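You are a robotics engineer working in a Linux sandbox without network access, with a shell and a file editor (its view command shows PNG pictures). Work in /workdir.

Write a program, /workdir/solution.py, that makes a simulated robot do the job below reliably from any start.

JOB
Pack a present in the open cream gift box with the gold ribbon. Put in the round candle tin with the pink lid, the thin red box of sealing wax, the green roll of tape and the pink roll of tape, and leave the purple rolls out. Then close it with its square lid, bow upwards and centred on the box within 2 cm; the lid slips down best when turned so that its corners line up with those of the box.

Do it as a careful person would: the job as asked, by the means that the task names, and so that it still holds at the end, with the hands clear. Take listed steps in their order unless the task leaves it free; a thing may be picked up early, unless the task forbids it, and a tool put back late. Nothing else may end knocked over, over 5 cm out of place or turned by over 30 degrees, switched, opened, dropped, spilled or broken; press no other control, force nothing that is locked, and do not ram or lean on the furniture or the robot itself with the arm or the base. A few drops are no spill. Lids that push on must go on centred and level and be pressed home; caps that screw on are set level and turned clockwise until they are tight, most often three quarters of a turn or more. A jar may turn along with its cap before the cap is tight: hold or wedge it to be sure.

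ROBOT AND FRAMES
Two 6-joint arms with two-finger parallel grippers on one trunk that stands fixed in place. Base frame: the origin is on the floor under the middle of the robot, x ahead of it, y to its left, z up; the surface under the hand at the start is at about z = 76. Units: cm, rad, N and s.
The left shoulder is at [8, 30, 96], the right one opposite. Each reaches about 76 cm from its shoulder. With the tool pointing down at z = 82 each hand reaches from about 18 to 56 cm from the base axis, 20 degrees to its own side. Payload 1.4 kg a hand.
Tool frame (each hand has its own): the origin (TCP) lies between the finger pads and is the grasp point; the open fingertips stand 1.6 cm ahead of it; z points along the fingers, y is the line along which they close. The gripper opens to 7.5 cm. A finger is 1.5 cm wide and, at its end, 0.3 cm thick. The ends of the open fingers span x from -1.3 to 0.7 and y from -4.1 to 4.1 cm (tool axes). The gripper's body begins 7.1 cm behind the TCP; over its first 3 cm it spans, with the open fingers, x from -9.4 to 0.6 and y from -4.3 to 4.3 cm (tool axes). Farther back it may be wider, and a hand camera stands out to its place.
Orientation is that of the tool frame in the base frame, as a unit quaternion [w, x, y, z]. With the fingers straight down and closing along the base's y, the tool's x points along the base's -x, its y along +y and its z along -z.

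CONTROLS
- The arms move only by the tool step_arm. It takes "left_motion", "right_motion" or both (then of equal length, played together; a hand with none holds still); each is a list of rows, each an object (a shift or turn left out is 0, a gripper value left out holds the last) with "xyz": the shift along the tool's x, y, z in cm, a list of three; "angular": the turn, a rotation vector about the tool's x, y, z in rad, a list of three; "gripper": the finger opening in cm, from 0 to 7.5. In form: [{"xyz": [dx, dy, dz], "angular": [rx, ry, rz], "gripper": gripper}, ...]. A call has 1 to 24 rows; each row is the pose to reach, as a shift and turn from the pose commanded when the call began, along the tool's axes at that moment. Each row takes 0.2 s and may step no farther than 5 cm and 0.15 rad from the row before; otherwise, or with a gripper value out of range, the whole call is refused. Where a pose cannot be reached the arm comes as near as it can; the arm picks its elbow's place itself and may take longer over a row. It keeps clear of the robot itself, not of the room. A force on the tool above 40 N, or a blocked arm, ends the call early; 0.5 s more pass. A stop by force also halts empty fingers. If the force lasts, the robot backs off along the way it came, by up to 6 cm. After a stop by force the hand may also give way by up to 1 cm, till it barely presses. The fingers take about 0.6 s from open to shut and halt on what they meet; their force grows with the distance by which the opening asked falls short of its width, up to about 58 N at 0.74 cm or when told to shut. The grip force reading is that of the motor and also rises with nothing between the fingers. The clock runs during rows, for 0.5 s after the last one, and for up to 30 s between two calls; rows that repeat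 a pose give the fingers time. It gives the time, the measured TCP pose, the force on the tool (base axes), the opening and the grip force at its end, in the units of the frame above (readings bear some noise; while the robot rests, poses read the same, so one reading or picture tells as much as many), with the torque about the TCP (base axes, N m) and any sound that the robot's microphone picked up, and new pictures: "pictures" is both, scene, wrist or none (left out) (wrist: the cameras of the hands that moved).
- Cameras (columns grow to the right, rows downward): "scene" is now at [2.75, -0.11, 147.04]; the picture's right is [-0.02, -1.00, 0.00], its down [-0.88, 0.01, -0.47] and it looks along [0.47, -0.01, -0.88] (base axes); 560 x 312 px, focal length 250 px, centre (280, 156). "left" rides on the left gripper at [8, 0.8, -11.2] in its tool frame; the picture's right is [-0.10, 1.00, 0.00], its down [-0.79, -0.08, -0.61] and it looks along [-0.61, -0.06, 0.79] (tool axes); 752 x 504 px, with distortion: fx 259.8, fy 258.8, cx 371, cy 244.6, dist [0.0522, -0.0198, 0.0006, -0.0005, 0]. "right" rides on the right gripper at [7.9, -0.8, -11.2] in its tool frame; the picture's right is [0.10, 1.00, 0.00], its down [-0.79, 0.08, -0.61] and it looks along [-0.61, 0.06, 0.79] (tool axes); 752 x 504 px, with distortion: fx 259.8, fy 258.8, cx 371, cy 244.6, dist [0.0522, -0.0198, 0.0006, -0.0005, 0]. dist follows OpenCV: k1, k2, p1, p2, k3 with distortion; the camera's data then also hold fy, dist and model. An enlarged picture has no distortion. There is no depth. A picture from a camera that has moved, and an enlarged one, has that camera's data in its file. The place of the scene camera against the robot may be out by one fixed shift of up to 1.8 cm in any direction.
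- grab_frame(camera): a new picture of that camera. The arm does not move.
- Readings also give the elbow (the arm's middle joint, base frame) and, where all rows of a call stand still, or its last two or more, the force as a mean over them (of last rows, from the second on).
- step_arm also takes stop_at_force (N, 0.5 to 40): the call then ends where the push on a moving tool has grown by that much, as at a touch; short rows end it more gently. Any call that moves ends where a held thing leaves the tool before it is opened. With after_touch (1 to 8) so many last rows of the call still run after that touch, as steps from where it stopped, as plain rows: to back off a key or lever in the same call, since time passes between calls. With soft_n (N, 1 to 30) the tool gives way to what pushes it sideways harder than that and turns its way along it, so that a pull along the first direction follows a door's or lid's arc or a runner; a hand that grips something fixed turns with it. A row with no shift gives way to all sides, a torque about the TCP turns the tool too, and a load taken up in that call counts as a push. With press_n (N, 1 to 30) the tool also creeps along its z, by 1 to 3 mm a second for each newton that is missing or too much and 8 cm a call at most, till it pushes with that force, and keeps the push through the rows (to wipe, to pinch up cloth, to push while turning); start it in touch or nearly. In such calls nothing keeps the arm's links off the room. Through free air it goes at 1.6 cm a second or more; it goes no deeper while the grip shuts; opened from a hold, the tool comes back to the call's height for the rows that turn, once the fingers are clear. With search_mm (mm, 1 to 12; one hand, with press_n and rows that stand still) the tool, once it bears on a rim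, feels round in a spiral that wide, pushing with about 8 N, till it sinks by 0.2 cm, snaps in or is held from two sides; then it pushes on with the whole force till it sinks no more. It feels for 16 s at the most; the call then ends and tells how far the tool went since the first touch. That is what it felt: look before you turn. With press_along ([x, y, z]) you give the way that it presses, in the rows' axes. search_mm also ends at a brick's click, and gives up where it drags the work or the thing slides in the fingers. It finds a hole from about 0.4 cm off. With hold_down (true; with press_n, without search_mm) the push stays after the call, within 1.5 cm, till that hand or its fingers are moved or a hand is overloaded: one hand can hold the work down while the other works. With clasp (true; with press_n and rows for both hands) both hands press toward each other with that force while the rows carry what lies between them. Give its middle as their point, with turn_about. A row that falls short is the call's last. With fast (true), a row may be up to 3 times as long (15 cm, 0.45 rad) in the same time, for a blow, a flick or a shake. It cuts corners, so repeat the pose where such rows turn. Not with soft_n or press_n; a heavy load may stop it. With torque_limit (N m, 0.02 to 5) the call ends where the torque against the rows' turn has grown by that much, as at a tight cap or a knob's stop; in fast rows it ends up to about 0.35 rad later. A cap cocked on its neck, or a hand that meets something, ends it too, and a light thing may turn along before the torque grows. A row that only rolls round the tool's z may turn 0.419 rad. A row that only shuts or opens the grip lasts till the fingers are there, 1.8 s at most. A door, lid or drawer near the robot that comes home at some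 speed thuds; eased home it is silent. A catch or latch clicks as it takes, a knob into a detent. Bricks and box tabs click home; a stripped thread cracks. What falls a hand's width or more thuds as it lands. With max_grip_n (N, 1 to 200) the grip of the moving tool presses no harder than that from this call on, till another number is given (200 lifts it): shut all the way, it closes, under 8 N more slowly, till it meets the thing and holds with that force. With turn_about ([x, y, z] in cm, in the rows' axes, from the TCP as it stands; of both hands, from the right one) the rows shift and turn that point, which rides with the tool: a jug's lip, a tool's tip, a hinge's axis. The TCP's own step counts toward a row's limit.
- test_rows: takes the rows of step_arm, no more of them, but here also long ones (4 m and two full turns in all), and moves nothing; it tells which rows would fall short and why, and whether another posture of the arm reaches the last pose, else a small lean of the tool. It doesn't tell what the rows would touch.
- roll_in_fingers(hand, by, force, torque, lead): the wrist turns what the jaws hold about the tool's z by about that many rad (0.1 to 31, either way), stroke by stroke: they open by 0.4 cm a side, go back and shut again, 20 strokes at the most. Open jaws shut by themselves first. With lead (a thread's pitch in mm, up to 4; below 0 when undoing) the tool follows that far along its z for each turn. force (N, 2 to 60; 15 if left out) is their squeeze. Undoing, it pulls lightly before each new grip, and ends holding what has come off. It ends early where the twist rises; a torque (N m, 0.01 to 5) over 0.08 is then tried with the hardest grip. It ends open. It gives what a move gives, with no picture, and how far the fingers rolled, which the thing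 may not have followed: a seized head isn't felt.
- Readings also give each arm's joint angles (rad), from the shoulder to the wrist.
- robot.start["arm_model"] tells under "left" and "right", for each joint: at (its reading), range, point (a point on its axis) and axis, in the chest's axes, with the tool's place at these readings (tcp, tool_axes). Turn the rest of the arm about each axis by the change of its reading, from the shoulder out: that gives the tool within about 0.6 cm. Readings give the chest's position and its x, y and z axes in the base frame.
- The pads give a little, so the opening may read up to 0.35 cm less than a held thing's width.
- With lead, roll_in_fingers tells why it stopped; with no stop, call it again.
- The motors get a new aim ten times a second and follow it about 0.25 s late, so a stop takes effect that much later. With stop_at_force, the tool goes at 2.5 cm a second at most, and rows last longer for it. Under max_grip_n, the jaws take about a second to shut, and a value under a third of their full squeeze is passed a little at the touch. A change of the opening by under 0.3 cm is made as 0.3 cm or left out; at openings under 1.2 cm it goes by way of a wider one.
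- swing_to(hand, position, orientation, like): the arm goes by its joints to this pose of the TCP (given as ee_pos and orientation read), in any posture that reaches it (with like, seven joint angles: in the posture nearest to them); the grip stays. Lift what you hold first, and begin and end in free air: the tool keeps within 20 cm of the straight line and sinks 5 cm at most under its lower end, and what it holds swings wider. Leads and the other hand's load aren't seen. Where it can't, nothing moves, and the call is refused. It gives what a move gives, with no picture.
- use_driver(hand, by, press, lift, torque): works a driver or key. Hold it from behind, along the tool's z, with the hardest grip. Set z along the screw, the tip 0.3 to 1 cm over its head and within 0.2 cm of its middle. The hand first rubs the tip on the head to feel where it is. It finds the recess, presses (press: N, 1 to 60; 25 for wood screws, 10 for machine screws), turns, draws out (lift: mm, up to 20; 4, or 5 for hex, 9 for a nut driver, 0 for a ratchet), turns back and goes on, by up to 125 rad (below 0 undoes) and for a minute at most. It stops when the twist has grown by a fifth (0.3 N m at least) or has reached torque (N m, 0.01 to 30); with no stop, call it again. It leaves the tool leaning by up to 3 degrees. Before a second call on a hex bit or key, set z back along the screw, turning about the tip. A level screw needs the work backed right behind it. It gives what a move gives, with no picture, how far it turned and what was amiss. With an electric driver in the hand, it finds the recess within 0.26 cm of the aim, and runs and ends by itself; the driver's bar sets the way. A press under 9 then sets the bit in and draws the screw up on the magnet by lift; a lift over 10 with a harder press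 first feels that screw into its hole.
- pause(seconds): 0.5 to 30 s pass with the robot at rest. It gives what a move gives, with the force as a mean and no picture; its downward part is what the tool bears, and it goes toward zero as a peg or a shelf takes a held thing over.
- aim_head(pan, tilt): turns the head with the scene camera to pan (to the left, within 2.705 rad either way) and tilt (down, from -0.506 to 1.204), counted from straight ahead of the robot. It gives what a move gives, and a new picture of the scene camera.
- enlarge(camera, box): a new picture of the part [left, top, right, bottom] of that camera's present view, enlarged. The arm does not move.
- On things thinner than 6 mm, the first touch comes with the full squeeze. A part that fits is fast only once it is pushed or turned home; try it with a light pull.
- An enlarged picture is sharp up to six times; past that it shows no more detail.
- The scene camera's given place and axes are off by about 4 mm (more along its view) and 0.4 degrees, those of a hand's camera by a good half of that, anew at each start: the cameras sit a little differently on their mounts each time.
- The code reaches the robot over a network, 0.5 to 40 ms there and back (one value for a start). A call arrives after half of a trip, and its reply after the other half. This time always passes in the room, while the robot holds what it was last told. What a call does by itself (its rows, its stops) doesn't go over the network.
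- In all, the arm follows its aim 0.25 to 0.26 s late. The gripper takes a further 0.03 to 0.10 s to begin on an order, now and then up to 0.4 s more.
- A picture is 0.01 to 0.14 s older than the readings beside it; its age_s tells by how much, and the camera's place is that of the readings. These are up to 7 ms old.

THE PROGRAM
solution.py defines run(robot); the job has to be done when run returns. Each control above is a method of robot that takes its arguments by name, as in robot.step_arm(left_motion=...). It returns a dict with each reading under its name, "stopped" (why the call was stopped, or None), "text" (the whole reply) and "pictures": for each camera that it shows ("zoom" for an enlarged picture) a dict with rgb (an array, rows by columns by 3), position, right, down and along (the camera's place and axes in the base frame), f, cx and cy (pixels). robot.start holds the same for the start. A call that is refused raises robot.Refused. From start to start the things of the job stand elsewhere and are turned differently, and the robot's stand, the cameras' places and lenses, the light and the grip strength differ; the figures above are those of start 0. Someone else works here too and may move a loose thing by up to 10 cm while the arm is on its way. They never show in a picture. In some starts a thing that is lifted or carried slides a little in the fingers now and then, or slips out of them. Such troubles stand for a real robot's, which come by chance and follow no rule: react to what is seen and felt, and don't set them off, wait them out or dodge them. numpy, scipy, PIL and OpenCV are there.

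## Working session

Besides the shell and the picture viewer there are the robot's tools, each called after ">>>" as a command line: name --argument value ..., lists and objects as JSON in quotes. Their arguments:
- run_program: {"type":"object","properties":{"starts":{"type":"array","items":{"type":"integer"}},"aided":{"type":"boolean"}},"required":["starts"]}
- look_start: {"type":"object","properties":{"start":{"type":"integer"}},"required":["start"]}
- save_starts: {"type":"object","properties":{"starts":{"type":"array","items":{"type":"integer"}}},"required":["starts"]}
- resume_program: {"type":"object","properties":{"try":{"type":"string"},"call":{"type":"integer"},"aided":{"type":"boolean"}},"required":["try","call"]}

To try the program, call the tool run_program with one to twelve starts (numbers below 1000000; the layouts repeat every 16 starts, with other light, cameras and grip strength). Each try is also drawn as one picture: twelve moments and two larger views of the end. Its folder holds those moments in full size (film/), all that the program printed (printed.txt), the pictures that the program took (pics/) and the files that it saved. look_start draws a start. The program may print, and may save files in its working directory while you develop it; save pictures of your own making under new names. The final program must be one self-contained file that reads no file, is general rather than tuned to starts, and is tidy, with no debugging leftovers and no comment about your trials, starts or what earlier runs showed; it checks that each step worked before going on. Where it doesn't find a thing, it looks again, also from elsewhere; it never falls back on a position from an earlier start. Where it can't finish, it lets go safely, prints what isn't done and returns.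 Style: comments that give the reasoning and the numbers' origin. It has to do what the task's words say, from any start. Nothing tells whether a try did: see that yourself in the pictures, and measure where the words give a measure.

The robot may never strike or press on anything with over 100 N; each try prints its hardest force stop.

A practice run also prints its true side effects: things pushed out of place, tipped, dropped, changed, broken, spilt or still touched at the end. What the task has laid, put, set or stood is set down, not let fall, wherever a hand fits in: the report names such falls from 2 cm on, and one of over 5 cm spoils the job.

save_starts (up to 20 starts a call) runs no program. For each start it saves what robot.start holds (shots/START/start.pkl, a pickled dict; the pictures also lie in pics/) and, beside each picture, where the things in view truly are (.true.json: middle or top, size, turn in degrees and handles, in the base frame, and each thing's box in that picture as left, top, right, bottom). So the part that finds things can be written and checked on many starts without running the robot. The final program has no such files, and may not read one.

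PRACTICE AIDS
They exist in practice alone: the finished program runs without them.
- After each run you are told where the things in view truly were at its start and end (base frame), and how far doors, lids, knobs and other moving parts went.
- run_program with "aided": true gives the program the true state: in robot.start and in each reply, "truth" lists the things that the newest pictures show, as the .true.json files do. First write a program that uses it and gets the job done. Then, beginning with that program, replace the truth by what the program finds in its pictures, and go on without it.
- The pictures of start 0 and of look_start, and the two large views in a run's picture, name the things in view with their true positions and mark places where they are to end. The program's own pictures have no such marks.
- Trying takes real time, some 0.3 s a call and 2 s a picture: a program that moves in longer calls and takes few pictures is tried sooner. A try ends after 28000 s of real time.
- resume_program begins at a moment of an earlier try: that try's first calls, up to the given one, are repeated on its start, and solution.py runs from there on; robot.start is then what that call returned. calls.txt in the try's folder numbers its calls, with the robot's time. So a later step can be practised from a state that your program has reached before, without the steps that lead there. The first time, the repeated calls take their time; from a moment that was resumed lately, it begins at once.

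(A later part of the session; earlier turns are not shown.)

```bash
cd /workdir && cat src/80_job.py
```

```text
# ---------------------------------------------------------------------------
# The job.
# ---------------------------------------------------------------------------

HEAD_AIMS = [(-0.05, 1.0), (0.3, 1.1), (-0.4, 0.9)]
# Calibration views: (of the hand's own side's landmark or of the box, cm short of it, turn of
# the heading, tilt, roll, height). They differ in every joint, so that each offset shows.
CALIBRATION_LOOKS = [(False, 9, 0.0, 0.3, 0.0, 93), (False, 10, 0.8, 0.3, 0.0, 92), (True, 10, -0.7, 0.3, 0.0, 91),
                     (True, 12, 0.0, 0.65, 0.0, 91), (False, 11, -0.4, 0.4, 0.3, 93)]
LANDMARK = np.array([0.15, 0.15, 1e-3, 1e-3, 1e-3, 0.01])  # how well the head's camera places a thing
IN_FINGERS = np.array([0.6, 0.1, 0.6, 0.08, 0.2, 0.08])  # how a held thing may shift, in tool axes
ASKEW = np.array([0, 0, 1.5, 0.15, 0.15, 0])  # a lid caught on the rim, or a present on others
HAND_HEIGHT = np.array([0, 0, 0.1, 0, 0, 0])  # what a hand's camera adds to the doubt in height
TILTS = np.radians([0, 10, 20, 30, 40, 50])
GRIP_N = 20  # the things weigh under 1 N; card and the tin's lid shouldn't be crushed
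# The lid's way on: its first corner's offsets beyond the box's two walls and depth below the rim,
# and its lean. At 0.19 rad the next two corners are 1.9 cm higher, so they stay over the rim.
LID_WAY = [(0.85, 0.85, -0.6, 0.19), (0.85, 0.85, 1.2, 0.19), (-0.7, 0.85, 1.2, 0.19), (-0.7, -0.7, 1.2, 0.19),
           (-1.1, -1.1, 1.2, 0), (-1.2, -1.2, 1.7, 0), (0, 0, LID_DEPTH + 0.1, 0)]
SETBACKS = 14


class Job:
    def __init__(self, robot):
        self.robot, self.head = robot, Head(robot)
        self.hands = [Hand(robot, "left"), Hand(robot, "right")]
        self.box = Thing("gift box", [BOX])
        self.lid = Thing("lid", [LID], "gold", ribbon_colour)
        self.presents = [Thing("candle tin", [TIN], "pink", tin_colour),
                         Thing("sealing wax", [WAX, WAX_FLAT], "red", wax_colour),
                         Thing("green tape", [TAPE], "green", tape_colour),
                         Thing("pink tape", [TAPE], "pink", tape_colour)]
        self.things = [self.box, self.lid, *self.presents]
        self.packed = {}  # present: its pose in the box's frame
        self.surveyed = self.lid_tried = self.closed = False

    def on_desk(self, *but):
        return [thing for thing in self.things if thing.pose is not None and thing not in but]

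    def obstacles(self, *but):
        return [(thing.shape, thing.pose) for thing in self.on_desk(*but)]

    def contents(self):
        return [(thing.shape, T) for thing, T in self.packed.items()]

    def holder(self, thing):
        return next((hand for hand in self.hands if hand.load is thing), None)

    def clear_for(self, hand=None):
        for other in self.hands:
            if other is not hand:
                other.park()

    # Looking ---------------------------------------------------------------

    def survey(self):
        """Find, with the arms out of the way, all that is neither packed nor held."""
        self.clear_for()
        missing = [thing for thing in self.things if thing not in self.packed and not self.holder(thing)]
        self.head.aim(*HEAD_AIMS[0])
        if self.lid_tried and self.lid in missing and self.find_lid_on_box():
            missing = [thing for thing in missing if thing not in (self.box, self.lid)]
        for aim in HEAD_AIMS:
            if missing:
                if aim != HEAD_AIMS[0]:
                    self.head.aim(*aim)
                for thing, fit in self.head.find(missing).items():
                    thing.take(fit)
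                    thing.pose = upright(*thing.pose[:2, 3], DESK, yaw_of(thing.pose))
                    note('survey', thing.name, thing.pose[:2, 3], float(np.degrees(yaw_of(thing.pose))), fit.support)
                    missing.remove(thing)
        for thing in missing:
            note('MISSING', thing.name)
            thing.pose = None
        if self.box.pose is None:
            raise Setback("the gift box isn't to be seen")
        self.surveyed = True

    def find_lid_on_box(self):
        """Look whether the lid lies on the box, and if so whether it sits right."""
        if self.box.pose is None:
            return False
        view = self.head.zoom(np.vstack([self.box.hull(), self.box.hull() + 5 * Z]), 1.9)
        lid = self.lid.near(view, self.box.pose[:3, 3], 8, floor=RIM - LID_DEPTH / 2, leeway=ASKEW)
        if not lid or lid.poses[0][2, 3] < DESK + 4:
            return False
        self.lid.take(lid)
        view.hide(self.lid.hull())
        box = max((Fit(view, [(BOX, T, view.on_desk)]) for T in (
            self.box.pose, self.box.aligned(upright(*self.lid.pose[:2, 3], DESK, yaw_of(self.lid.pose))))), key=merit)
        if box.support[0] > 0.65:
            self.box.take(box)
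        on_box = inv(self.box.pose) @ self.lid.pose
        # One picture tells the distance poorly, so the lid's offset is taken across the line of
        # sight. Caught on the rim, it would lean by 0.18 rad or be 2.6 cm too high.
        sight = carry(inv(self.box.pose), view.pose[:3, 3]) - on_box[:3, 3]
        offset = on_box[:3, 3] - (BOX_HEIGHT - LID_DEPTH) * Z
        self.closed = (np.linalg.norm(np.cross(offset, sight)) < 0.6 * np.linalg.norm(sight)
                       and offset[2] < 1.4 and lean_of(on_box) < 0.08)
        note('lid on box', on_box[:3, 3], float(np.degrees(lean_of(on_box))), float(np.degrees(yaw_of(on_box))), lid.support, box.support, box.shown, self.closed)
        return True

    def calibrate(self, hand):
        """Learn where the hand truly is from its camera's views of the box and the lid."""
        self.clear_for(hand)
        views, learnt = [], 0
        for own_side, short, swing, tilt, roll, height in CALIBRATION_LOOKS:
            anchor = self.lid if own_side and hand.side == "right" and self.lid.pose is not None else self.box
            toward = anchor.pose[:3, 3] - hand.chain.base
            axes = tool_axes(np.arctan2(toward[1], toward[0]) + swing, tilt, roll)
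            ahead = np.cross(axes[:, 1], Z)
            hand.travel(hand.aloft(pose(axes, (*(anchor.pose[:3, 3] - short * ahead)[:2], height))), OPEN)
            view = hand.look()
            views.append(view)
            T = anchor.pose
            for rough in search(view, anchor.shape, T[:2, 3] - 4, T[:2, 3] + 4, DESK, 2):
                alone = Fit(view, [(anchor.shape, anchor.aligned(rough), view.on_desk)], view.doubt, reach=1.5)
                fit = Fit(view, [(anchor.shape, T, LANDMARK)] + [(*o, LANDMARK) for o in self.obstacles(anchor)],
                          view.doubt, T @ inv(alone.poses[0]) @ alone.camera, reach=0.8)
                # A moved anchor would be at odds with the other things, or with what is known already.
                surprise = fit.step[:6] @ np.linalg.solve(view.doubt, fit.step[:6])
                others = fit.support[1:][fit.shown[1:] > 0.6]
                note('cal', fit.step[:3], np.degrees(fit.step[3:6]), float(surprise), fit.support, fit.shown)
                if fit.support[0] > 0.75 and surprise < 40 and (len(others) < 2 or others.max() > 0.6):
                    hand.learn(fit)
                    learnt += 1
                    break
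        hand.seat = camera_seat(views, hand.mount)
        note('seat', hand.seat, learnt, calib=(hand.side, hand.errors, hand.seat))
        if learnt < 3:
            raise Setback(f"the {hand.side} hand's camera didn't find the box where it was")
        hand.calibrated = True

    def spot(self, view, thing):
        """Refine a thing's pose in a hand's picture. It is a setback if the thing has been moved."""
        before, shape = thing.pose, thing.shape
        leeway = ASKEW / 3 if before[2, 3] > DESK + 1 else HAND_HEIGHT
        fit = thing.near(view, before[:3, 3], 4, support=0.5, floor=before[2, 3], leeway=leeway)  # glare can take half
        if not fit:
            raise Setback(f"the {thing.name} isn't where it was")
        moved = thing.take(fit)
        note('  spot', thing.name, thing.pose[:3, 3], (thing.pose - before)[:3, 3], float(moved), fit.support, fit.shown, spot=(thing.name, thing.pose, view.pose))
        if moved > 1.8 or thing.shape is not shape:
            raise Setback(f"the {thing.name} has been moved")

    def look_into_box(self, thing):
        """Look straight down into the box, and round it, for a present."""
        target = self.box.pose[:3, 3]
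        _, T, hand = min(((*plan_look(hand, target, 29.0), hand) for hand in self.hands if not hand.load),
                         key=lambda plan: plan[0])
        self.clear_for(hand)
        hand.travel(hand.aloft(T), OPEN)
        view = hand.look()
        self.spot(view, self.box)
        inner = BOX_HALF - 2 * BOX_WALL
        inside = view.through(carry(self.box.pose, corners((-inner, -inner, BOX_HEIGHT), (inner, inner, BOX_HEIGHT))))
        floors = {BOX_FLOOR} | {T[2, 3] + other.shape.height for other, T in self.packed.items() if other is not thing}
        thing.pose = self.box.pose @ self.packed[thing] if thing in self.packed else None
        fits = [thing.near(inside, target, 5, floor=DESK + floor, leeway=ASKEW / 2, support=0.55) for floor in floors]
        fits = [fit for fit in fits if fit and BOX.outside(carry(inv(self.box.pose), fit.poses[0][:3, 3])) < 0]
        thing.pose = None
        if fits:
            fit = max(fits, key=merit)
            thing.shape, T = fit.things[0][0], inv(self.box.pose) @ fit.poses[0]
            # The picture tells the height poorly; what lies under the thing tells it well.
            self.packed.pop(thing, None)
            self.note_packed(thing, T)
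            note('in box', thing.name, T[:3, 3], float(np.degrees(lean_of(fit.poses[0]))), fit.support, fit.shown)
            return
        note('NOT SEEN in box', thing.name)
        fit = thing.near(view, target, 22)
        if fit and BOX.outside(carry(inv(self.box.pose), fit.poses[0][:3, 3])) > 0:
            self.packed.pop(thing, None)
            thing.take(fit)

    def note_packed(self, thing, T):
        self.packed[thing] = upright(*T[:2, 3], rest_height(T[None, :3, 3], self.contents())[0], yaw_of(T))

    def check_hold(self, hand):
        """Look how the load sits in the fingers now. Returns the picture with the load masked."""
        shape = hand.load.shape
        if not hand.holds():
            raise Setback(f"the {hand.load.name} slipped out of the fingers")
        view = hand.look()
        camera, view.pose = view.pose, inv(view.tool) @ view.pose
        fit = max((Fit(view, [(shape, inv(hand.grip), IN_FINGERS)], reach=reach) for reach in (0.4, 1.5)), key=merit)
        note('  hold', fit.step[6:9], np.degrees(fit.step[9:]), fit.support, fit.shown, hand.opening(), hold=(hand.load.name, hand.side, hand.grip, view.pose, view.tool, hand.opening()))
        if shape is LID and fit.support[0] > 0.6:
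            hand.grip = inv(fit.poses[0])
        view.hide(carry(inv(hand.grip), shape.hull))
        view.pose = camera
        return view

    # Handling --------------------------------------------------------------

    def pick(self, hand, thing, tilt):
        self.clear_for(hand)
        shape, grip = thing.shape, grip_on(thing.shape, tilt)
        opening = min(width_of(shape) + 2.2, OPEN)
        frame = plan_pick(hand, shape, thing.pose, tilt, self.obstacles(thing))[1]
        own = inv(thing.pose) @ frame @ grip
        # Come down in stages and look again at each, since the thing may be moved meanwhile.
        hand.travel(shifted(thing.pose @ own, 7 * Z), opening)
        for rise, tolerance in ((2.6, 0.3), (0, 0.15)):
            self.spot(hand.look(), thing)
            if not rise:
                hand.settle(shifted(thing.pose @ own, 2.6 * Z), 0.2)
            miss = hand.enter(shifted(thing.pose @ own, rise * Z), tolerance)
        if miss[2] > 0.5:
            raise Setback(f"the fingers didn't come down round the {thing.name}")
        held = hand.shut(GRIP_N)
        note('shut', thing.name, held, hand.reply[hand.side + '_finger_force'])
        if abs(held - width_of(shape) + 0.2) > 0.6:
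            hand.let_go(opening)
            raise Setback(f"the fingers missed the {thing.name}")
        # The fingers have centred it between them.
        reached = grip @ inv(thing.pose @ own) @ hand.pose()
        hand.load, hand.grip = thing, pose(grip[:3, :3], reached[:3, 3] * [1, 0, 1])
        thing.pose, hand.way_out, hand.origin = None, [], hand.pose()
        self.check_hold(hand)
        hand.glide(shifted(hand.pose(), 3 * Z), pace=1.0)
        self.check_hold(hand)

    def put_in(self, hand):
        thing, shape = hand.load, hand.load.shape
        self.clear_for(hand)
        planned = hand.grip
        cost, frame, entry = plan_place(hand, shape, planned, self.box.pose, self.contents())
        note('plan', float(cost), frame[:3, 3], entry)

        def tool(share):
            return self.box.pose @ shifted(frame, share * entry) @ planned
        # Look at the box from a little back and above, where the load hides less of it.
        hand.travel(shifted(tool(1), 2 * Z + 4 * np.cross(Z, tool(1)[:3, 1])))
        self.spot(self.check_hold(hand), self.box)
        hand.glide(tool(1))
        hand.settle(tool(1), 0.25)
        self.spot(self.check_hold(hand), self.box)
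        hand.settle(tool(1), 0.2)
        # No settling on the last leg, where it would wind the arm up against what it touches.
        for share, tries in ((0.6, 3), (0.3, 3), (0.1, 2), (0, 0)):
            miss = hand.enter(tool(share), 0.2, tries)
            if np.linalg.norm(miss) > 0.9 or miss[2] > 0.4:
                note('BLOCKED', share, miss)
                break
        lying = inv(self.box.pose) @ hand.pose() @ inv(hand.grip)
        if lying[2, 3] > frame[2, 3] + 2.5:
            raise Setback(f"the {thing.name} caught on the way in")
        note('release', lying[:3, 3], miss, hand.opening())
        self.note_packed(thing, lying)
        hand.let_go(min(width_of(shape) + RELEASE, OPEN))
        hand.back_out()
        self.look_into_box(thing)
        if thing not in self.packed:
            raise Setback(f"the {thing.name} lies beside the box")

    def pack(self, thing):
        if not self.holder(thing) and (thing.pose is None or BOX.outside(carry(inv(self.box.pose), thing.pose[:3, 3])) < 0.3):
            thing.pose = None
            self.look_into_box(thing)
            if thing in self.packed:
                return
            if thing.pose is None:
                raise Setback(f"the {thing.name} isn't to be seen")
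        if not self.holder(thing):
            plans = []
            for hand in self.hands:
                for tilt in TILTS:
                    cost = plan_pick(hand, thing.shape, thing.pose, tilt, self.obstacles(thing))[0]
                    if cost < 1.5:
                        cost += plan_place(hand, thing.shape, grip_on(thing.shape, tilt), self.box.pose, self.contents())[0]
                        plans.append((cost, tilt, hand))
            if not plans:
                raise Setback(f"no hand gets at the {thing.name}")
            cost, tilt, hand = min(plans, key=lambda plan: plan[0])
            note('PACK', thing.name, hand.side, float(np.degrees(tilt)), float(cost))
            self.pick(hand, thing, tilt)
        self.put_in(self.holder(thing))

    def lid_way(self, hand, grip):
        """The cost of setting the lid on with this grip, and the lid's poses on the way.

        The lid has only 0.17 cm of play a side, and the arm wobbles by as much. So it goes on
        corner first, wide of the box, and draws first one and then the other of that corner's
        walls against the box, which squares the box to it. It keeps on drawing while it is
        levelled, so that all the play is at the far walls as they pass the rim.
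        """
        plans = []
        for quarter, corner in np.ndindex(4, 4):
            a, b = self.box.pose[:3, :3] @ SIDES[corner], self.box.pose[:3, :3] @ SIDES[corner - 1]
            seat = self.box.pose @ upright(0, 0, BOX_HEIGHT, quarter * np.pi / 2)
            way = np.array([nudge(np.r_[out_a * a + out_b * b - depth * Z, lean * np.cross(Z, a + b) / np.sqrt(2)],
                                  seat[:3, 3] + LID_HALF * (a + b)) @ seat for out_a, out_b, depth, lean in LID_WAY])
            outward = (seat[:3, 3] - hand.chain.base)[:2]
            # Pressed down, the arm gives way outward: with the near corner first, that helps.
            cost = (strain(hand, way @ grip).max() + 0.05 * (hand.solve(way @ grip)[0][:, 5] ** 2).max()
                    + 0.1 * (a + b)[:2] @ outward / np.linalg.norm(outward))
            plans.append((cost, way))
        return min(plans, key=lambda plan: plan[0])

    def close(self):
        if not self.holder(self.lid):
            if self.lid.pose is None:
                raise Setback("the lid isn't to be seen")
            cost, tilt, hand = min(((plan_pick(hand, LID, self.lid.pose, tilt, self.obstacles(self.lid))[0]
                                     + self.lid_way(hand, grip_on(LID, tilt))[0] + 0.2 * tilt, tilt, hand)
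                                    for hand in self.hands for tilt in TILTS), key=lambda plan: plan[0])
            note('CLOSE', hand.side, float(np.degrees(tilt)), float(cost))
            if self.lid.pose[2, 3] < DESK + 1:
                # The lid will hide the box, so the hand looks at it first, from about where it will be.
                self.clear_for(hand)
                T = self.lid_way(hand, grip_on(LID, tilt))[1][-1] @ grip_on(LID, tilt)
                hand.travel(shifted(T, 6 * Z + 4 * np.cross(Z, T[:3, 1])), OPEN)
                self.spot(hand.look(), self.box)
            self.pick(hand, self.lid, tilt)
        hand, self.lid_tried = self.holder(self.lid), True
        self.put_lid_on(hand)
        hand.let_go(4)
        hand.back_out()
        self.survey()
        if not self.closed:
            raise Setback("the lid doesn't sit right")

    def put_lid_on(self, hand):
        self.clear_for(hand)
        over, down, *drawing, level, sunk, seated = self.lid_way(hand, hand.grip)[1]
        hand.travel(shifted(over, 1.5 * Z) @ hand.grip)
        self.check_hold(hand)
        hand.glide(over @ hand.grip)
        hand.settle(over @ hand.grip, 0.15)
        hand.way_out = [shifted(hand.pose(), 2 * Z)]
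        for T in (down, *drawing):
            hand.glide(T @ hand.grip, pace=0.3)
            miss = hand.settle(T @ hand.grip, 0.2, 2)
            note('lid step', miss)
            if miss[2] > 0.55:
                raise Setback("the lid's corner came down on the rim")
        hand.play(hand.line(hand.pose(), level @ hand.grip, 0.25) + hand.line(level @ hand.grip, sunk @ hand.grip, 0.25))
        hand.way_out = [shifted(hand.pose(), 3 * Z)]
        self.check_hold(hand)
        note('lid sunk', difference(hand.pose() @ inv(hand.grip), sunk))
        if carry(hand.pose() @ inv(hand.grip), LID.foot)[:, 2].max() > RIM - 0.7:
            raise Setback("the lid caught on the rim")
        # The lid's walls take the box back to where it stood.
        hand.glide(seated @ hand.grip, pace=0.4)
        miss = hand.settle(seated @ hand.grip, 0.25, 1)
        note('lid seated', miss)
        hand.way_out = [shifted(hand.pose(), 4 * Z)]

    def work(self):
        """Do whatever is still to be done."""
        reply = self.robot.pause(seconds=1.0)  # what has slipped comes to rest
        for hand in self.hands:
            hand.reply = reply
            if hand.load and not hand.holds():
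                hand.load = None
            hand.back_out()
        if not self.surveyed:
            self.survey()
        for hand in self.hands[::-1]:
            if not hand.calibrated:
                self.calibrate(hand)
        for thing in self.presents:
            if thing not in self.packed:
                self.pack(thing)
        if not self.closed:
            self.close()

    def give_up(self):
        """Put back what the hands hold, draw them off, and tell what is left undone."""
        for hand in self.hands:
            try:
                hand.back_out()
                if hand.load:
                    hand.travel(shifted(hand.origin, 2 * Z))
                    hand.enter(hand.origin, 0.3, 1)
                    hand.let_go(min(hand.opening() + 2, OPEN))
                    hand.back_out()
                hand.park()
            except (Setback, self.robot.Refused) as setback:
                print(f"The {hand.side} hand couldn't be cleared:", setback)
        undone = [f"the {thing.name} isn't in the box" for thing in self.presents if thing not in self.packed]
        print("Not done:", "; ".join(undone + ["the box isn't closed"]))


def run(robot):
    job = Job(robot)
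    for _ in range(SETBACKS):
        try:
            job.work()
            print("Done: the four presents are in the box and its lid is on.")
            return
        except (Setback, robot.Refused) as setback:
            note('SETBACK', setback)
            print("Looking again:", str(setback).split(";")[0][:80])
            job.surveyed = False
    job.give_up()
```

```bash
cd /workdir && cat src/60_plan.py src/70_world.py
```

```text
# ---------------------------------------------------------------------------
# Planning: poses that keep the gripper clear of everything and that the arm can take.
# A plan's cost is about 0 where it is roomy and passes 1 where the hand would graze something.
# ---------------------------------------------------------------------------

RIM = DESK + BOX_HEIGHT
PAD_X = -0.35  # the middle of the fingertips' pads
RELEASE = 0.4  # how much wider than a thing the fingers open inside the box


def optimise(cost, middle, span, rounds=9, size=400):
    """A small evolution strategy within middle +- span. Returns the best cost and its numbers."""
    random = np.random.default_rng(0)
    middle, span = np.array(middle, float), np.array(span, float)
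    trials = middle + span * random.uniform(-1, 1, (4 * size, len(span)))
    for k in range(rounds):
        costs = cost(trials)
        order = np.argsort(costs)[:size // 10]
        best = costs[order[0]], trials[order[0]]
        scatter = 0.35 * 0.68 ** k * span * random.normal(size=(size, len(span)))
        trials = np.vstack([trials[order], np.repeat(trials[order], 10, 0) + scatter])
        trials = np.clip(trials, middle - span, middle + span)
    return best


def tightness(clearance, scale=0.45):
    """1 at a graze, a tenth at 1 cm; within a collision it goes on rising evenly."""
    return np.exp(-np.maximum(clearance, 0) / scale) + np.maximum(-clearance, 0) / scale


def strain(hand, tools):
    ease = hand.solve(tools)[1]
    return 0.4 * (1 - np.clip(ease, 0, 1)) ** 2 + np.where(ease < 0, 2 - ease, 0)


def clearance(tools, opening, obstacles):
    """The least distance from the gripper at each pose to solids, listed as (shape, pose)."""
    sight = np.linspace(0, CAMERA[-1, :3], 12)  # the camera has to see between the fingers
    balls = np.vstack([np.pad(np.vstack([gripper_cloud(opening), sight]), ((0, 0), (0, 1))), CAMERA])
    least = np.full(len(tools), 9.0)
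    for shape, T in obstacles:
        distance = shape.distance(carry(inv(T) @ tools, balls[:, :3])) - balls[:, 3]
        least = np.minimum(least, distance.min(1))
    return least


def width_of(shape):
    return 2 * RIBBON_HALF if shape is LID else 2 * shape.half[1]


def grip_on(shape, tilt):
    """The tool's pose in a thing's frame: leaning by tilt along its x, closing across it."""
    axes = tool_axes(0, tilt)
    # Heights of the fingertips and of the middle of the pinch. The lid is held by its knot, the
    # standing wax box by its upper 2.2 cm and flat things with the tips just off the desk.
    if shape is LID:
        tips, pinch = LID_HEIGHT + 0.35, KNOT_TOP - 0.8
    else:
        tips = max(shape.height - 1.9, 0.3)
        pinch = max(tips + 0.9, shape.height - 1.2)
    height = tips - (axes @ (FINGER_FRONT, 0, FINGER_Z[0]))[2]
    along = (pinch - height - PAD_X * axes[2, 0]) / axes[2, 2]
    return pose(axes, pinch * Z - axes @ (PAD_X, 0, along))


def plan_pick(hand, shape, T, tilt, obstacles):
    """The cost and the thing's frame, turned so that grip_on gives the best grasp."""
    yaws = np.arange(0, 2 * np.pi - 0.01, shape.period or np.radians(5))
    frames = T @ pose(turn(yaws[:, None] * Z))
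    tools = frames @ grip_on(shape, tilt)
    opening = min(width_of(shape) + 2.2, OPEN)
    cost = (tightness(clearance(tools, opening, obstacles), 0.8)
            + np.maximum(strain(hand, tools), strain(hand, shifted(tools, 3 * Z)))
            + 0.03 * hand.solve(tools)[0][:, 5] ** 2)
    # Beyond the job's things stands clutter that isn't modelled, up to 12 cm tall: keep over
    # the thing or on the near side of it.
    body = carry(tools, np.vstack([gripper_cloud(opening), CAMERA[:, :3]]))
    beyond = np.where(body[..., 2] < DESK + 12.5, body[..., 0] - T[0, 3], 0).max(1)
    cost += 0.03 * np.maximum(beyond - 6, 0) * (T[0, 3] + beyond > 50)
    return cost.min(), frames[cost.argmin()]


def rest_height(centres, packed):
    """For places in the box, the height of the highest thing under them."""
    return np.max([np.full(len(centres), BOX_FLOOR)]
                  + [(shape.outside(carry(inv(T), centres)) < 0) * (T[2, 3] + shape.height) for shape, T in packed], 0)


def plan_place(hand, shape, grip, box, packed):
    """The cost, the thing's pose in the box, and the shift from there to its way in at the rim.

    The gripper's rail is nearly as long as the box is wide, so the hand goes in leaning, with
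    the camera hanging outside the near wall. `packed` lists (shape, pose) in the box's frame.
    """
    cloud = gripper_cloud(min(width_of(shape) + RELEASE, OPEN))
    inner = BOX_HALF - BOX_WALL

    def unpack(trials):
        centre = np.c_[trials[:, :2], np.zeros(len(trials))]
        rest, off_centre = rest_height(centre, packed), np.zeros(len(trials))
        for other, T in packed:  # only the tapes are stacked, and only on the round things' middles
            on = np.isclose(rest, T[2, 3] + other.height)
            apart = np.hypot(*(centre - T[:3, 3])[:, :2].T)
            off_centre += on * (np.maximum(apart - other.half[1] + 1.9, 0) + 9 * (other is WAX) + 3 * (shape is WAX))
        axes = turn(trials[:, 2:3] * Z) @ turn(np.c_[trials[:, 3:5], np.zeros(len(trials))])
        low = (shape.hull @ axes[:, 2].T).min(0)
        frames = pose(axes, centre + (rest + trials[:, 5] - low)[:, None] * Z)
        entry = np.c_[trials[:, 6:], BOX_HEIGHT + 0.8 - rest - trials[:, 5]]
        return frames, entry, rest, off_centre

    def cost(trials):
        frames, entry, rest, off_centre = unpack(trials)
        total = np.maximum(strain(hand, box @ frames @ grip), strain(hand, box @ shifted(frames, entry) @ grip))
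        total += (0.5 * off_centre + 0.25 * (frames[:, 2, 3] - rest) + 0.02 * np.hypot(*entry[:, :2].T)
                  + 3 * trials[:, 3] ** 2 * (shape is WAX))
        if not packed:  # leave room beside the first thing
            total -= 0.15 * np.sqrt(np.abs(trials[:, :2]) + 0.1).sum(1) + 0.1 * np.abs(trials[:, :2]).min(1)
        worth = total < np.sort(total)[:200].max() + 1  # skip what is hopeless already
        frames, entry, rest = frames[worth], entry[worth], rest[worth]
        least = np.full(len(frames), 9.0)
        for share in (0, 0.3, 0.6, 0.9):
            at = shifted(frames, share * entry)
            fingers, thing, camera = carry(at @ grip, cloud), carry(at, shape.hull), carry(at @ grip, CAMERA[:, :3])
            inside = np.concatenate([fingers, thing], 1)
            gaps = [gap(inner - np.maximum(np.abs(inside[..., 0]), np.abs(inside[..., 1])), inside[..., 2] - BOX_HEIGHT),
                    gap(np.abs(BOX.outside(camera) + BOX_WALL / 2), camera[..., 2] - BOX_HEIGHT) - CAMERA[:, 3],
                    fingers[..., 2] - BOX_FLOOR + 1.2]
            for other, T in packed if share < 0.5 else []:
                under = (T[2, 3] + other.height < rest + 0.01)[:, None]
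                gaps += [other.distance(carry(inv(T), fingers)) + 1.2 * under,
                         other.distance(carry(inv(T), thing)) + 9 * under]
            least = np.minimum(least, np.min([g.min(1) for g in gaps], 0))
        total[worth] += tightness(least)
        total[~worth] += 9
        return total

    toward = box[:3, 3] - hand.chain.base
    facing = np.arctan2(toward[1], toward[0]) - yaw_of(box)
    room = inner - shape.half[1]
    least, best = optimise(cost, [0, 0, facing, 0, 0, 0.6, 0, 0], [room, room, 2.0, 0.25, 0.25, 0.6, 2.5, 2.5])
    frames, entry = unpack(best[None])[:2]
    return least, frames[0], entry[0]


def plan_look(hand, target, height):
    """The cost and the pose from which the hand's camera looks straight down on a point."""
    def tools(trials):
        axes = turn(trials[:, :1] * Z) @ turn(trials[:, 1:2] * X) @ turn(-trials[:, 2:3] * Y) @ DOWN
        eye = target + np.c_[trials[:, 3:], np.full(len(trials), height)]
        return pose(axes, eye - axes @ hand.mount[:3, 3])

    def cost(trials):
        cameras = tools(trials) @ hand.mount
        right, down, ahead = np.einsum("nij,ni->jn", cameras[:, :3, :3], target - cameras[:, :3, 3])
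        # The gripper fills the picture's lower half, so the point belongs 0.4 rad above its middle.
        return (strain(hand, tools(trials)) + 0.1 * np.hypot(*trials[:, 3:].T) + 0.02 * trials[:, 0] ** 2
                + np.arctan2(right, ahead) ** 2 + 3 * (np.arctan2(down, ahead) + 0.4) ** 2)

    least, best = optimise(cost, [0, 0, 0.1, 0, 0], [2.6, 0.7, 0.6, 8, 8])
    return least, tools(best[None])[0]


# ---------------------------------------------------------------------------
# Telling the things apart, and finding them with the head's camera.
# ---------------------------------------------------------------------------

WORK_AREA = np.array([[14.0, -54.0], [74.0, 46.0]])  # all that the hands can reach


def tint(view, T, points):
    """The logarithms of red / green and blue / green at points of a thing; NaN if hidden or burnt out."""
    colour = view.colour(carry(T, points))
    return np.full(2, np.nan) if colour is None else np.log((colour[[0, 2]] + 5.0) / (colour[1] + 5.0))


def tape_colour(view, shape, T):
    """Judged on the shaded side wall where 4 pixels of it show, since the top is often burnt out.

    Red and blue add up to about -0.2 on the green roll and +0.2 on the pink one; blue alone is
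    under -0.05 on both, and over 0.2 on a purple one.
    """
    eye = carry(inv(T), view.pose[:3, 3])
    ring = circle(1, 0, 1, 40)[:, :3]
    facing = ring[ring @ eye > 0.6 * np.hypot(*eye[:2])] * TAPE_RADIUS
    tints = [tint(view, T, ring * (TAPE_RADIUS + TAPE_BORE) / 2 + TAPE_HEIGHT * Z)]
    if view.focal[0] * TAPE_HEIGHT * (np.hypot(*eye[:2]) - TAPE_RADIUS) / (eye @ eye) > 4:
        tints.insert(0, tint(view, T, np.vstack([facing + height * Z for height in (0.5, 0.75, 1.0)])))
    red, blue = next((t for t in tints if not np.isnan(t[0])), tints[0])
    note('      ~tint', red, blue)
    return "purple" if blue > 0.08 else "green" if red + blue < -0.03 else "pink" if red > 0 else None


def tin_colour(view, shape, T):
    red, blue = tint(view, T, circle(2.1, TIN_HEIGHT, 1, 24)[:, :3])
    return "pink" if 0.02 < red < 0.7 and red + blue > -0.05 and blue < 0.1 else None


def wax_colour(view, shape, T):
    """Red at both ends and in the middle, as far as they show."""
    reds = [tint(view, T, np.array([(x + step, y * shape.half[1], shape.height)
                                    for step in (-0.4, 0, 0.4) for y in (-0.4, 0.4)]))[0] for x in (-4.2, 0, 4.2)]
    return "red" if np.fmin.reduce(reds) > 0.55 else None


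def ribbon_colour(view, shape, T):
    blue = tint(view, T, np.array([(0, y, LID_HEIGHT) for y in (-6, -5, -4, -3, 3, 4, 5, 6)]))[1]
    return "gold" if blue < -0.3 else None


def merit(fit):
    return fit.support[0] * fit.shown[0] ** 0.2


class Thing:
    def __init__(self, name, shapes, colour=None, judge=None):
        self.name, self.shapes, self.colour, self.judge = name, shapes, colour, judge
        self.shape, self.pose = shapes[0], None  # pose is None while it isn't on the desk, or not found

    def sightings(self, view, low, high, count=3, support=0.65, floor=DESK, leeway=0):
        """Fits of this thing between two corners, the best first; `sure` marks those of its colour.

        It stands at height `floor`; `leeway` widens the spread of its pose.
        """
        guesses = [(shape, T) for shape in self.shapes for T in search(view, shape, low, high, floor, count)]
        fits = [Fit(view, [(shape, T, view.on_desk + leeway)], reach=0.5 + np.max(leeway) / 2) for shape, T in guesses]
        if self.pose is not None and np.all((low < self.pose[:2, 3]) & (self.pose[:2, 3] < high)):
            fits += [Fit(view, [(self.shape, self.pose, view.on_desk + leeway)], reach=reach) for reach in (0.5, 1.2)]
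        for f in fits: note('    ~sight', self.name, f.poses[0][:3,3], float(np.degrees(yaw_of(f.poses[0]))), float(np.degrees(lean_of(f.poses[0]))), f.support, f.shown, self.judge and self.judge(view, f.things[0][0], f.poses[0]))
        kept = []
        for fit in fits:
            if fit.support[0] > support and fit.shown[0] > 0.35:
                colour = self.judge and self.judge(view, fit.things[0][0], fit.poses[0])
                # Glare or shade can spoil a colour; an outline just where the thing was needs none.
                stayed = (self.pose is not None and fit.support[0] > 0.6 and fit.things[0][0] is self.shape
                          and np.hypot(*(fit.poses[0] - self.pose)[:2, 3]) < 1)
                fit.sure = colour == self.colour or stayed
                if colour in (self.colour, None):
                    kept.append(fit)
        return sorted(kept, key=lambda fit: fit.sure + merit(fit), reverse=True)

    def near(self, view, middle, radius, sure=True, **where):
        fits = self.sightings(view, middle[:2] - radius, middle[:2] + radius, 2 if radius < 5 else 4, **where)
        return fits[0] if fits and (fits[0].sure or not sure) else None

    def aligned(self, T):
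        """Of the poses that look the same as T, the one turned most like the last known."""
        if self.pose is None:
            return T
        apart = yaw_of(self.pose) - yaw_of(T)
        return T @ upright(0, 0, 0, apart - (wrap(apart, self.shape.period) if self.shape.period else 0))

    def take(self, fit):
        """Adopt a sighting. Returns how far the thing's farthest part is from where it was thought."""
        self.shape, before = fit.things[0][0], self.pose
        self.pose = self.aligned(fit.poses[0])
        if before is None:
            return np.inf
        apart = difference(self.pose, before)
        return np.hypot(*apart[:2]) + abs(apart[5]) * self.shape.half.max()

    def hull(self):
        return carry(self.pose, self.shape.hull)


class Head:
    def __init__(self, robot):
        self.robot, self.whole = robot, None
        self.rise = None  # how much higher the camera is than it is said to be

    def view(self, picture):
        view = View(picture)
        if self.rise is None:
            view.on_desk = view.on_desk + (0, 0, 1.2, 0.005, 0.005, 0)
        else:
            view.pose = shifted(view.given, self.rise * Z)
        return view

    def aim(self, pan, tilt):
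        self.whole = self.view(self.robot.aim_head(pan=pan, tilt=tilt)["pictures"]["scene"])

    def zoom(self, points, margin=1.6):
        """A new picture that just holds these points, enlarged six times at the most."""
        pixels, full = self.whole.project(points), np.array(self.whole.tone.shape[::-1])
        low, high = pixels.min(0), pixels.max(0)
        size = full * np.clip(margin * ((high - low) / full).max(), 1 / 6, 1)
        corner = np.clip((low + high - size) / 2, 0, full - size)
        box = np.round(np.r_[corner, corner + size]).astype(int).tolist()
        return self.view(self.robot.enlarge(camera="scene", box=box)["pictures"]["zoom"])

    def find(self, things):
        """Search the whole work area, and check each find in a close-up. Returns the fits."""
        wide = self.zoom(corners((*WORK_AREA[0] + 8, DESK), (*WORK_AREA[1] - 4, DESK)), 1.0)
        fits = {}
        for thing in things:
            for rough in thing.sightings(wide, *WORK_AREA, count=5, support=0.5)[:3]:
                shape, T, _ = rough.things[0]
                # A close-up of the dark desk is overexposed, so the wide picture's colour will do.
                fit = thing.near(self.zoom(carry(T, shape.hull)), T[:3, 3], 2, not rough.sure, support=0.7)
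                note('    ~close', thing.name, T[:2, 3], rough.support, rough.sure, fit and (fit.support, fit.sure))
                if fit:
                    fits[thing] = fit
                    break
        # The camera's given height may be out by 2 cm; the large things' sizes tell by how much.
        heights = [fit.poses[0][2, 3] for fit in fits.values() if fit.things[0][0] in (BOX, LID)]
        if self.rise is None and heights:
            note('rise', heights)
            self.rise = DESK - np.mean(heights)
            fits = {thing: thing.near(self.view(fit.view.picture), fit.poses[0][:3, 3], 2, sure=False)
                    for thing, fit in fits.items()}
        return {thing: fit for thing, fit in fits.items() if fit}
```

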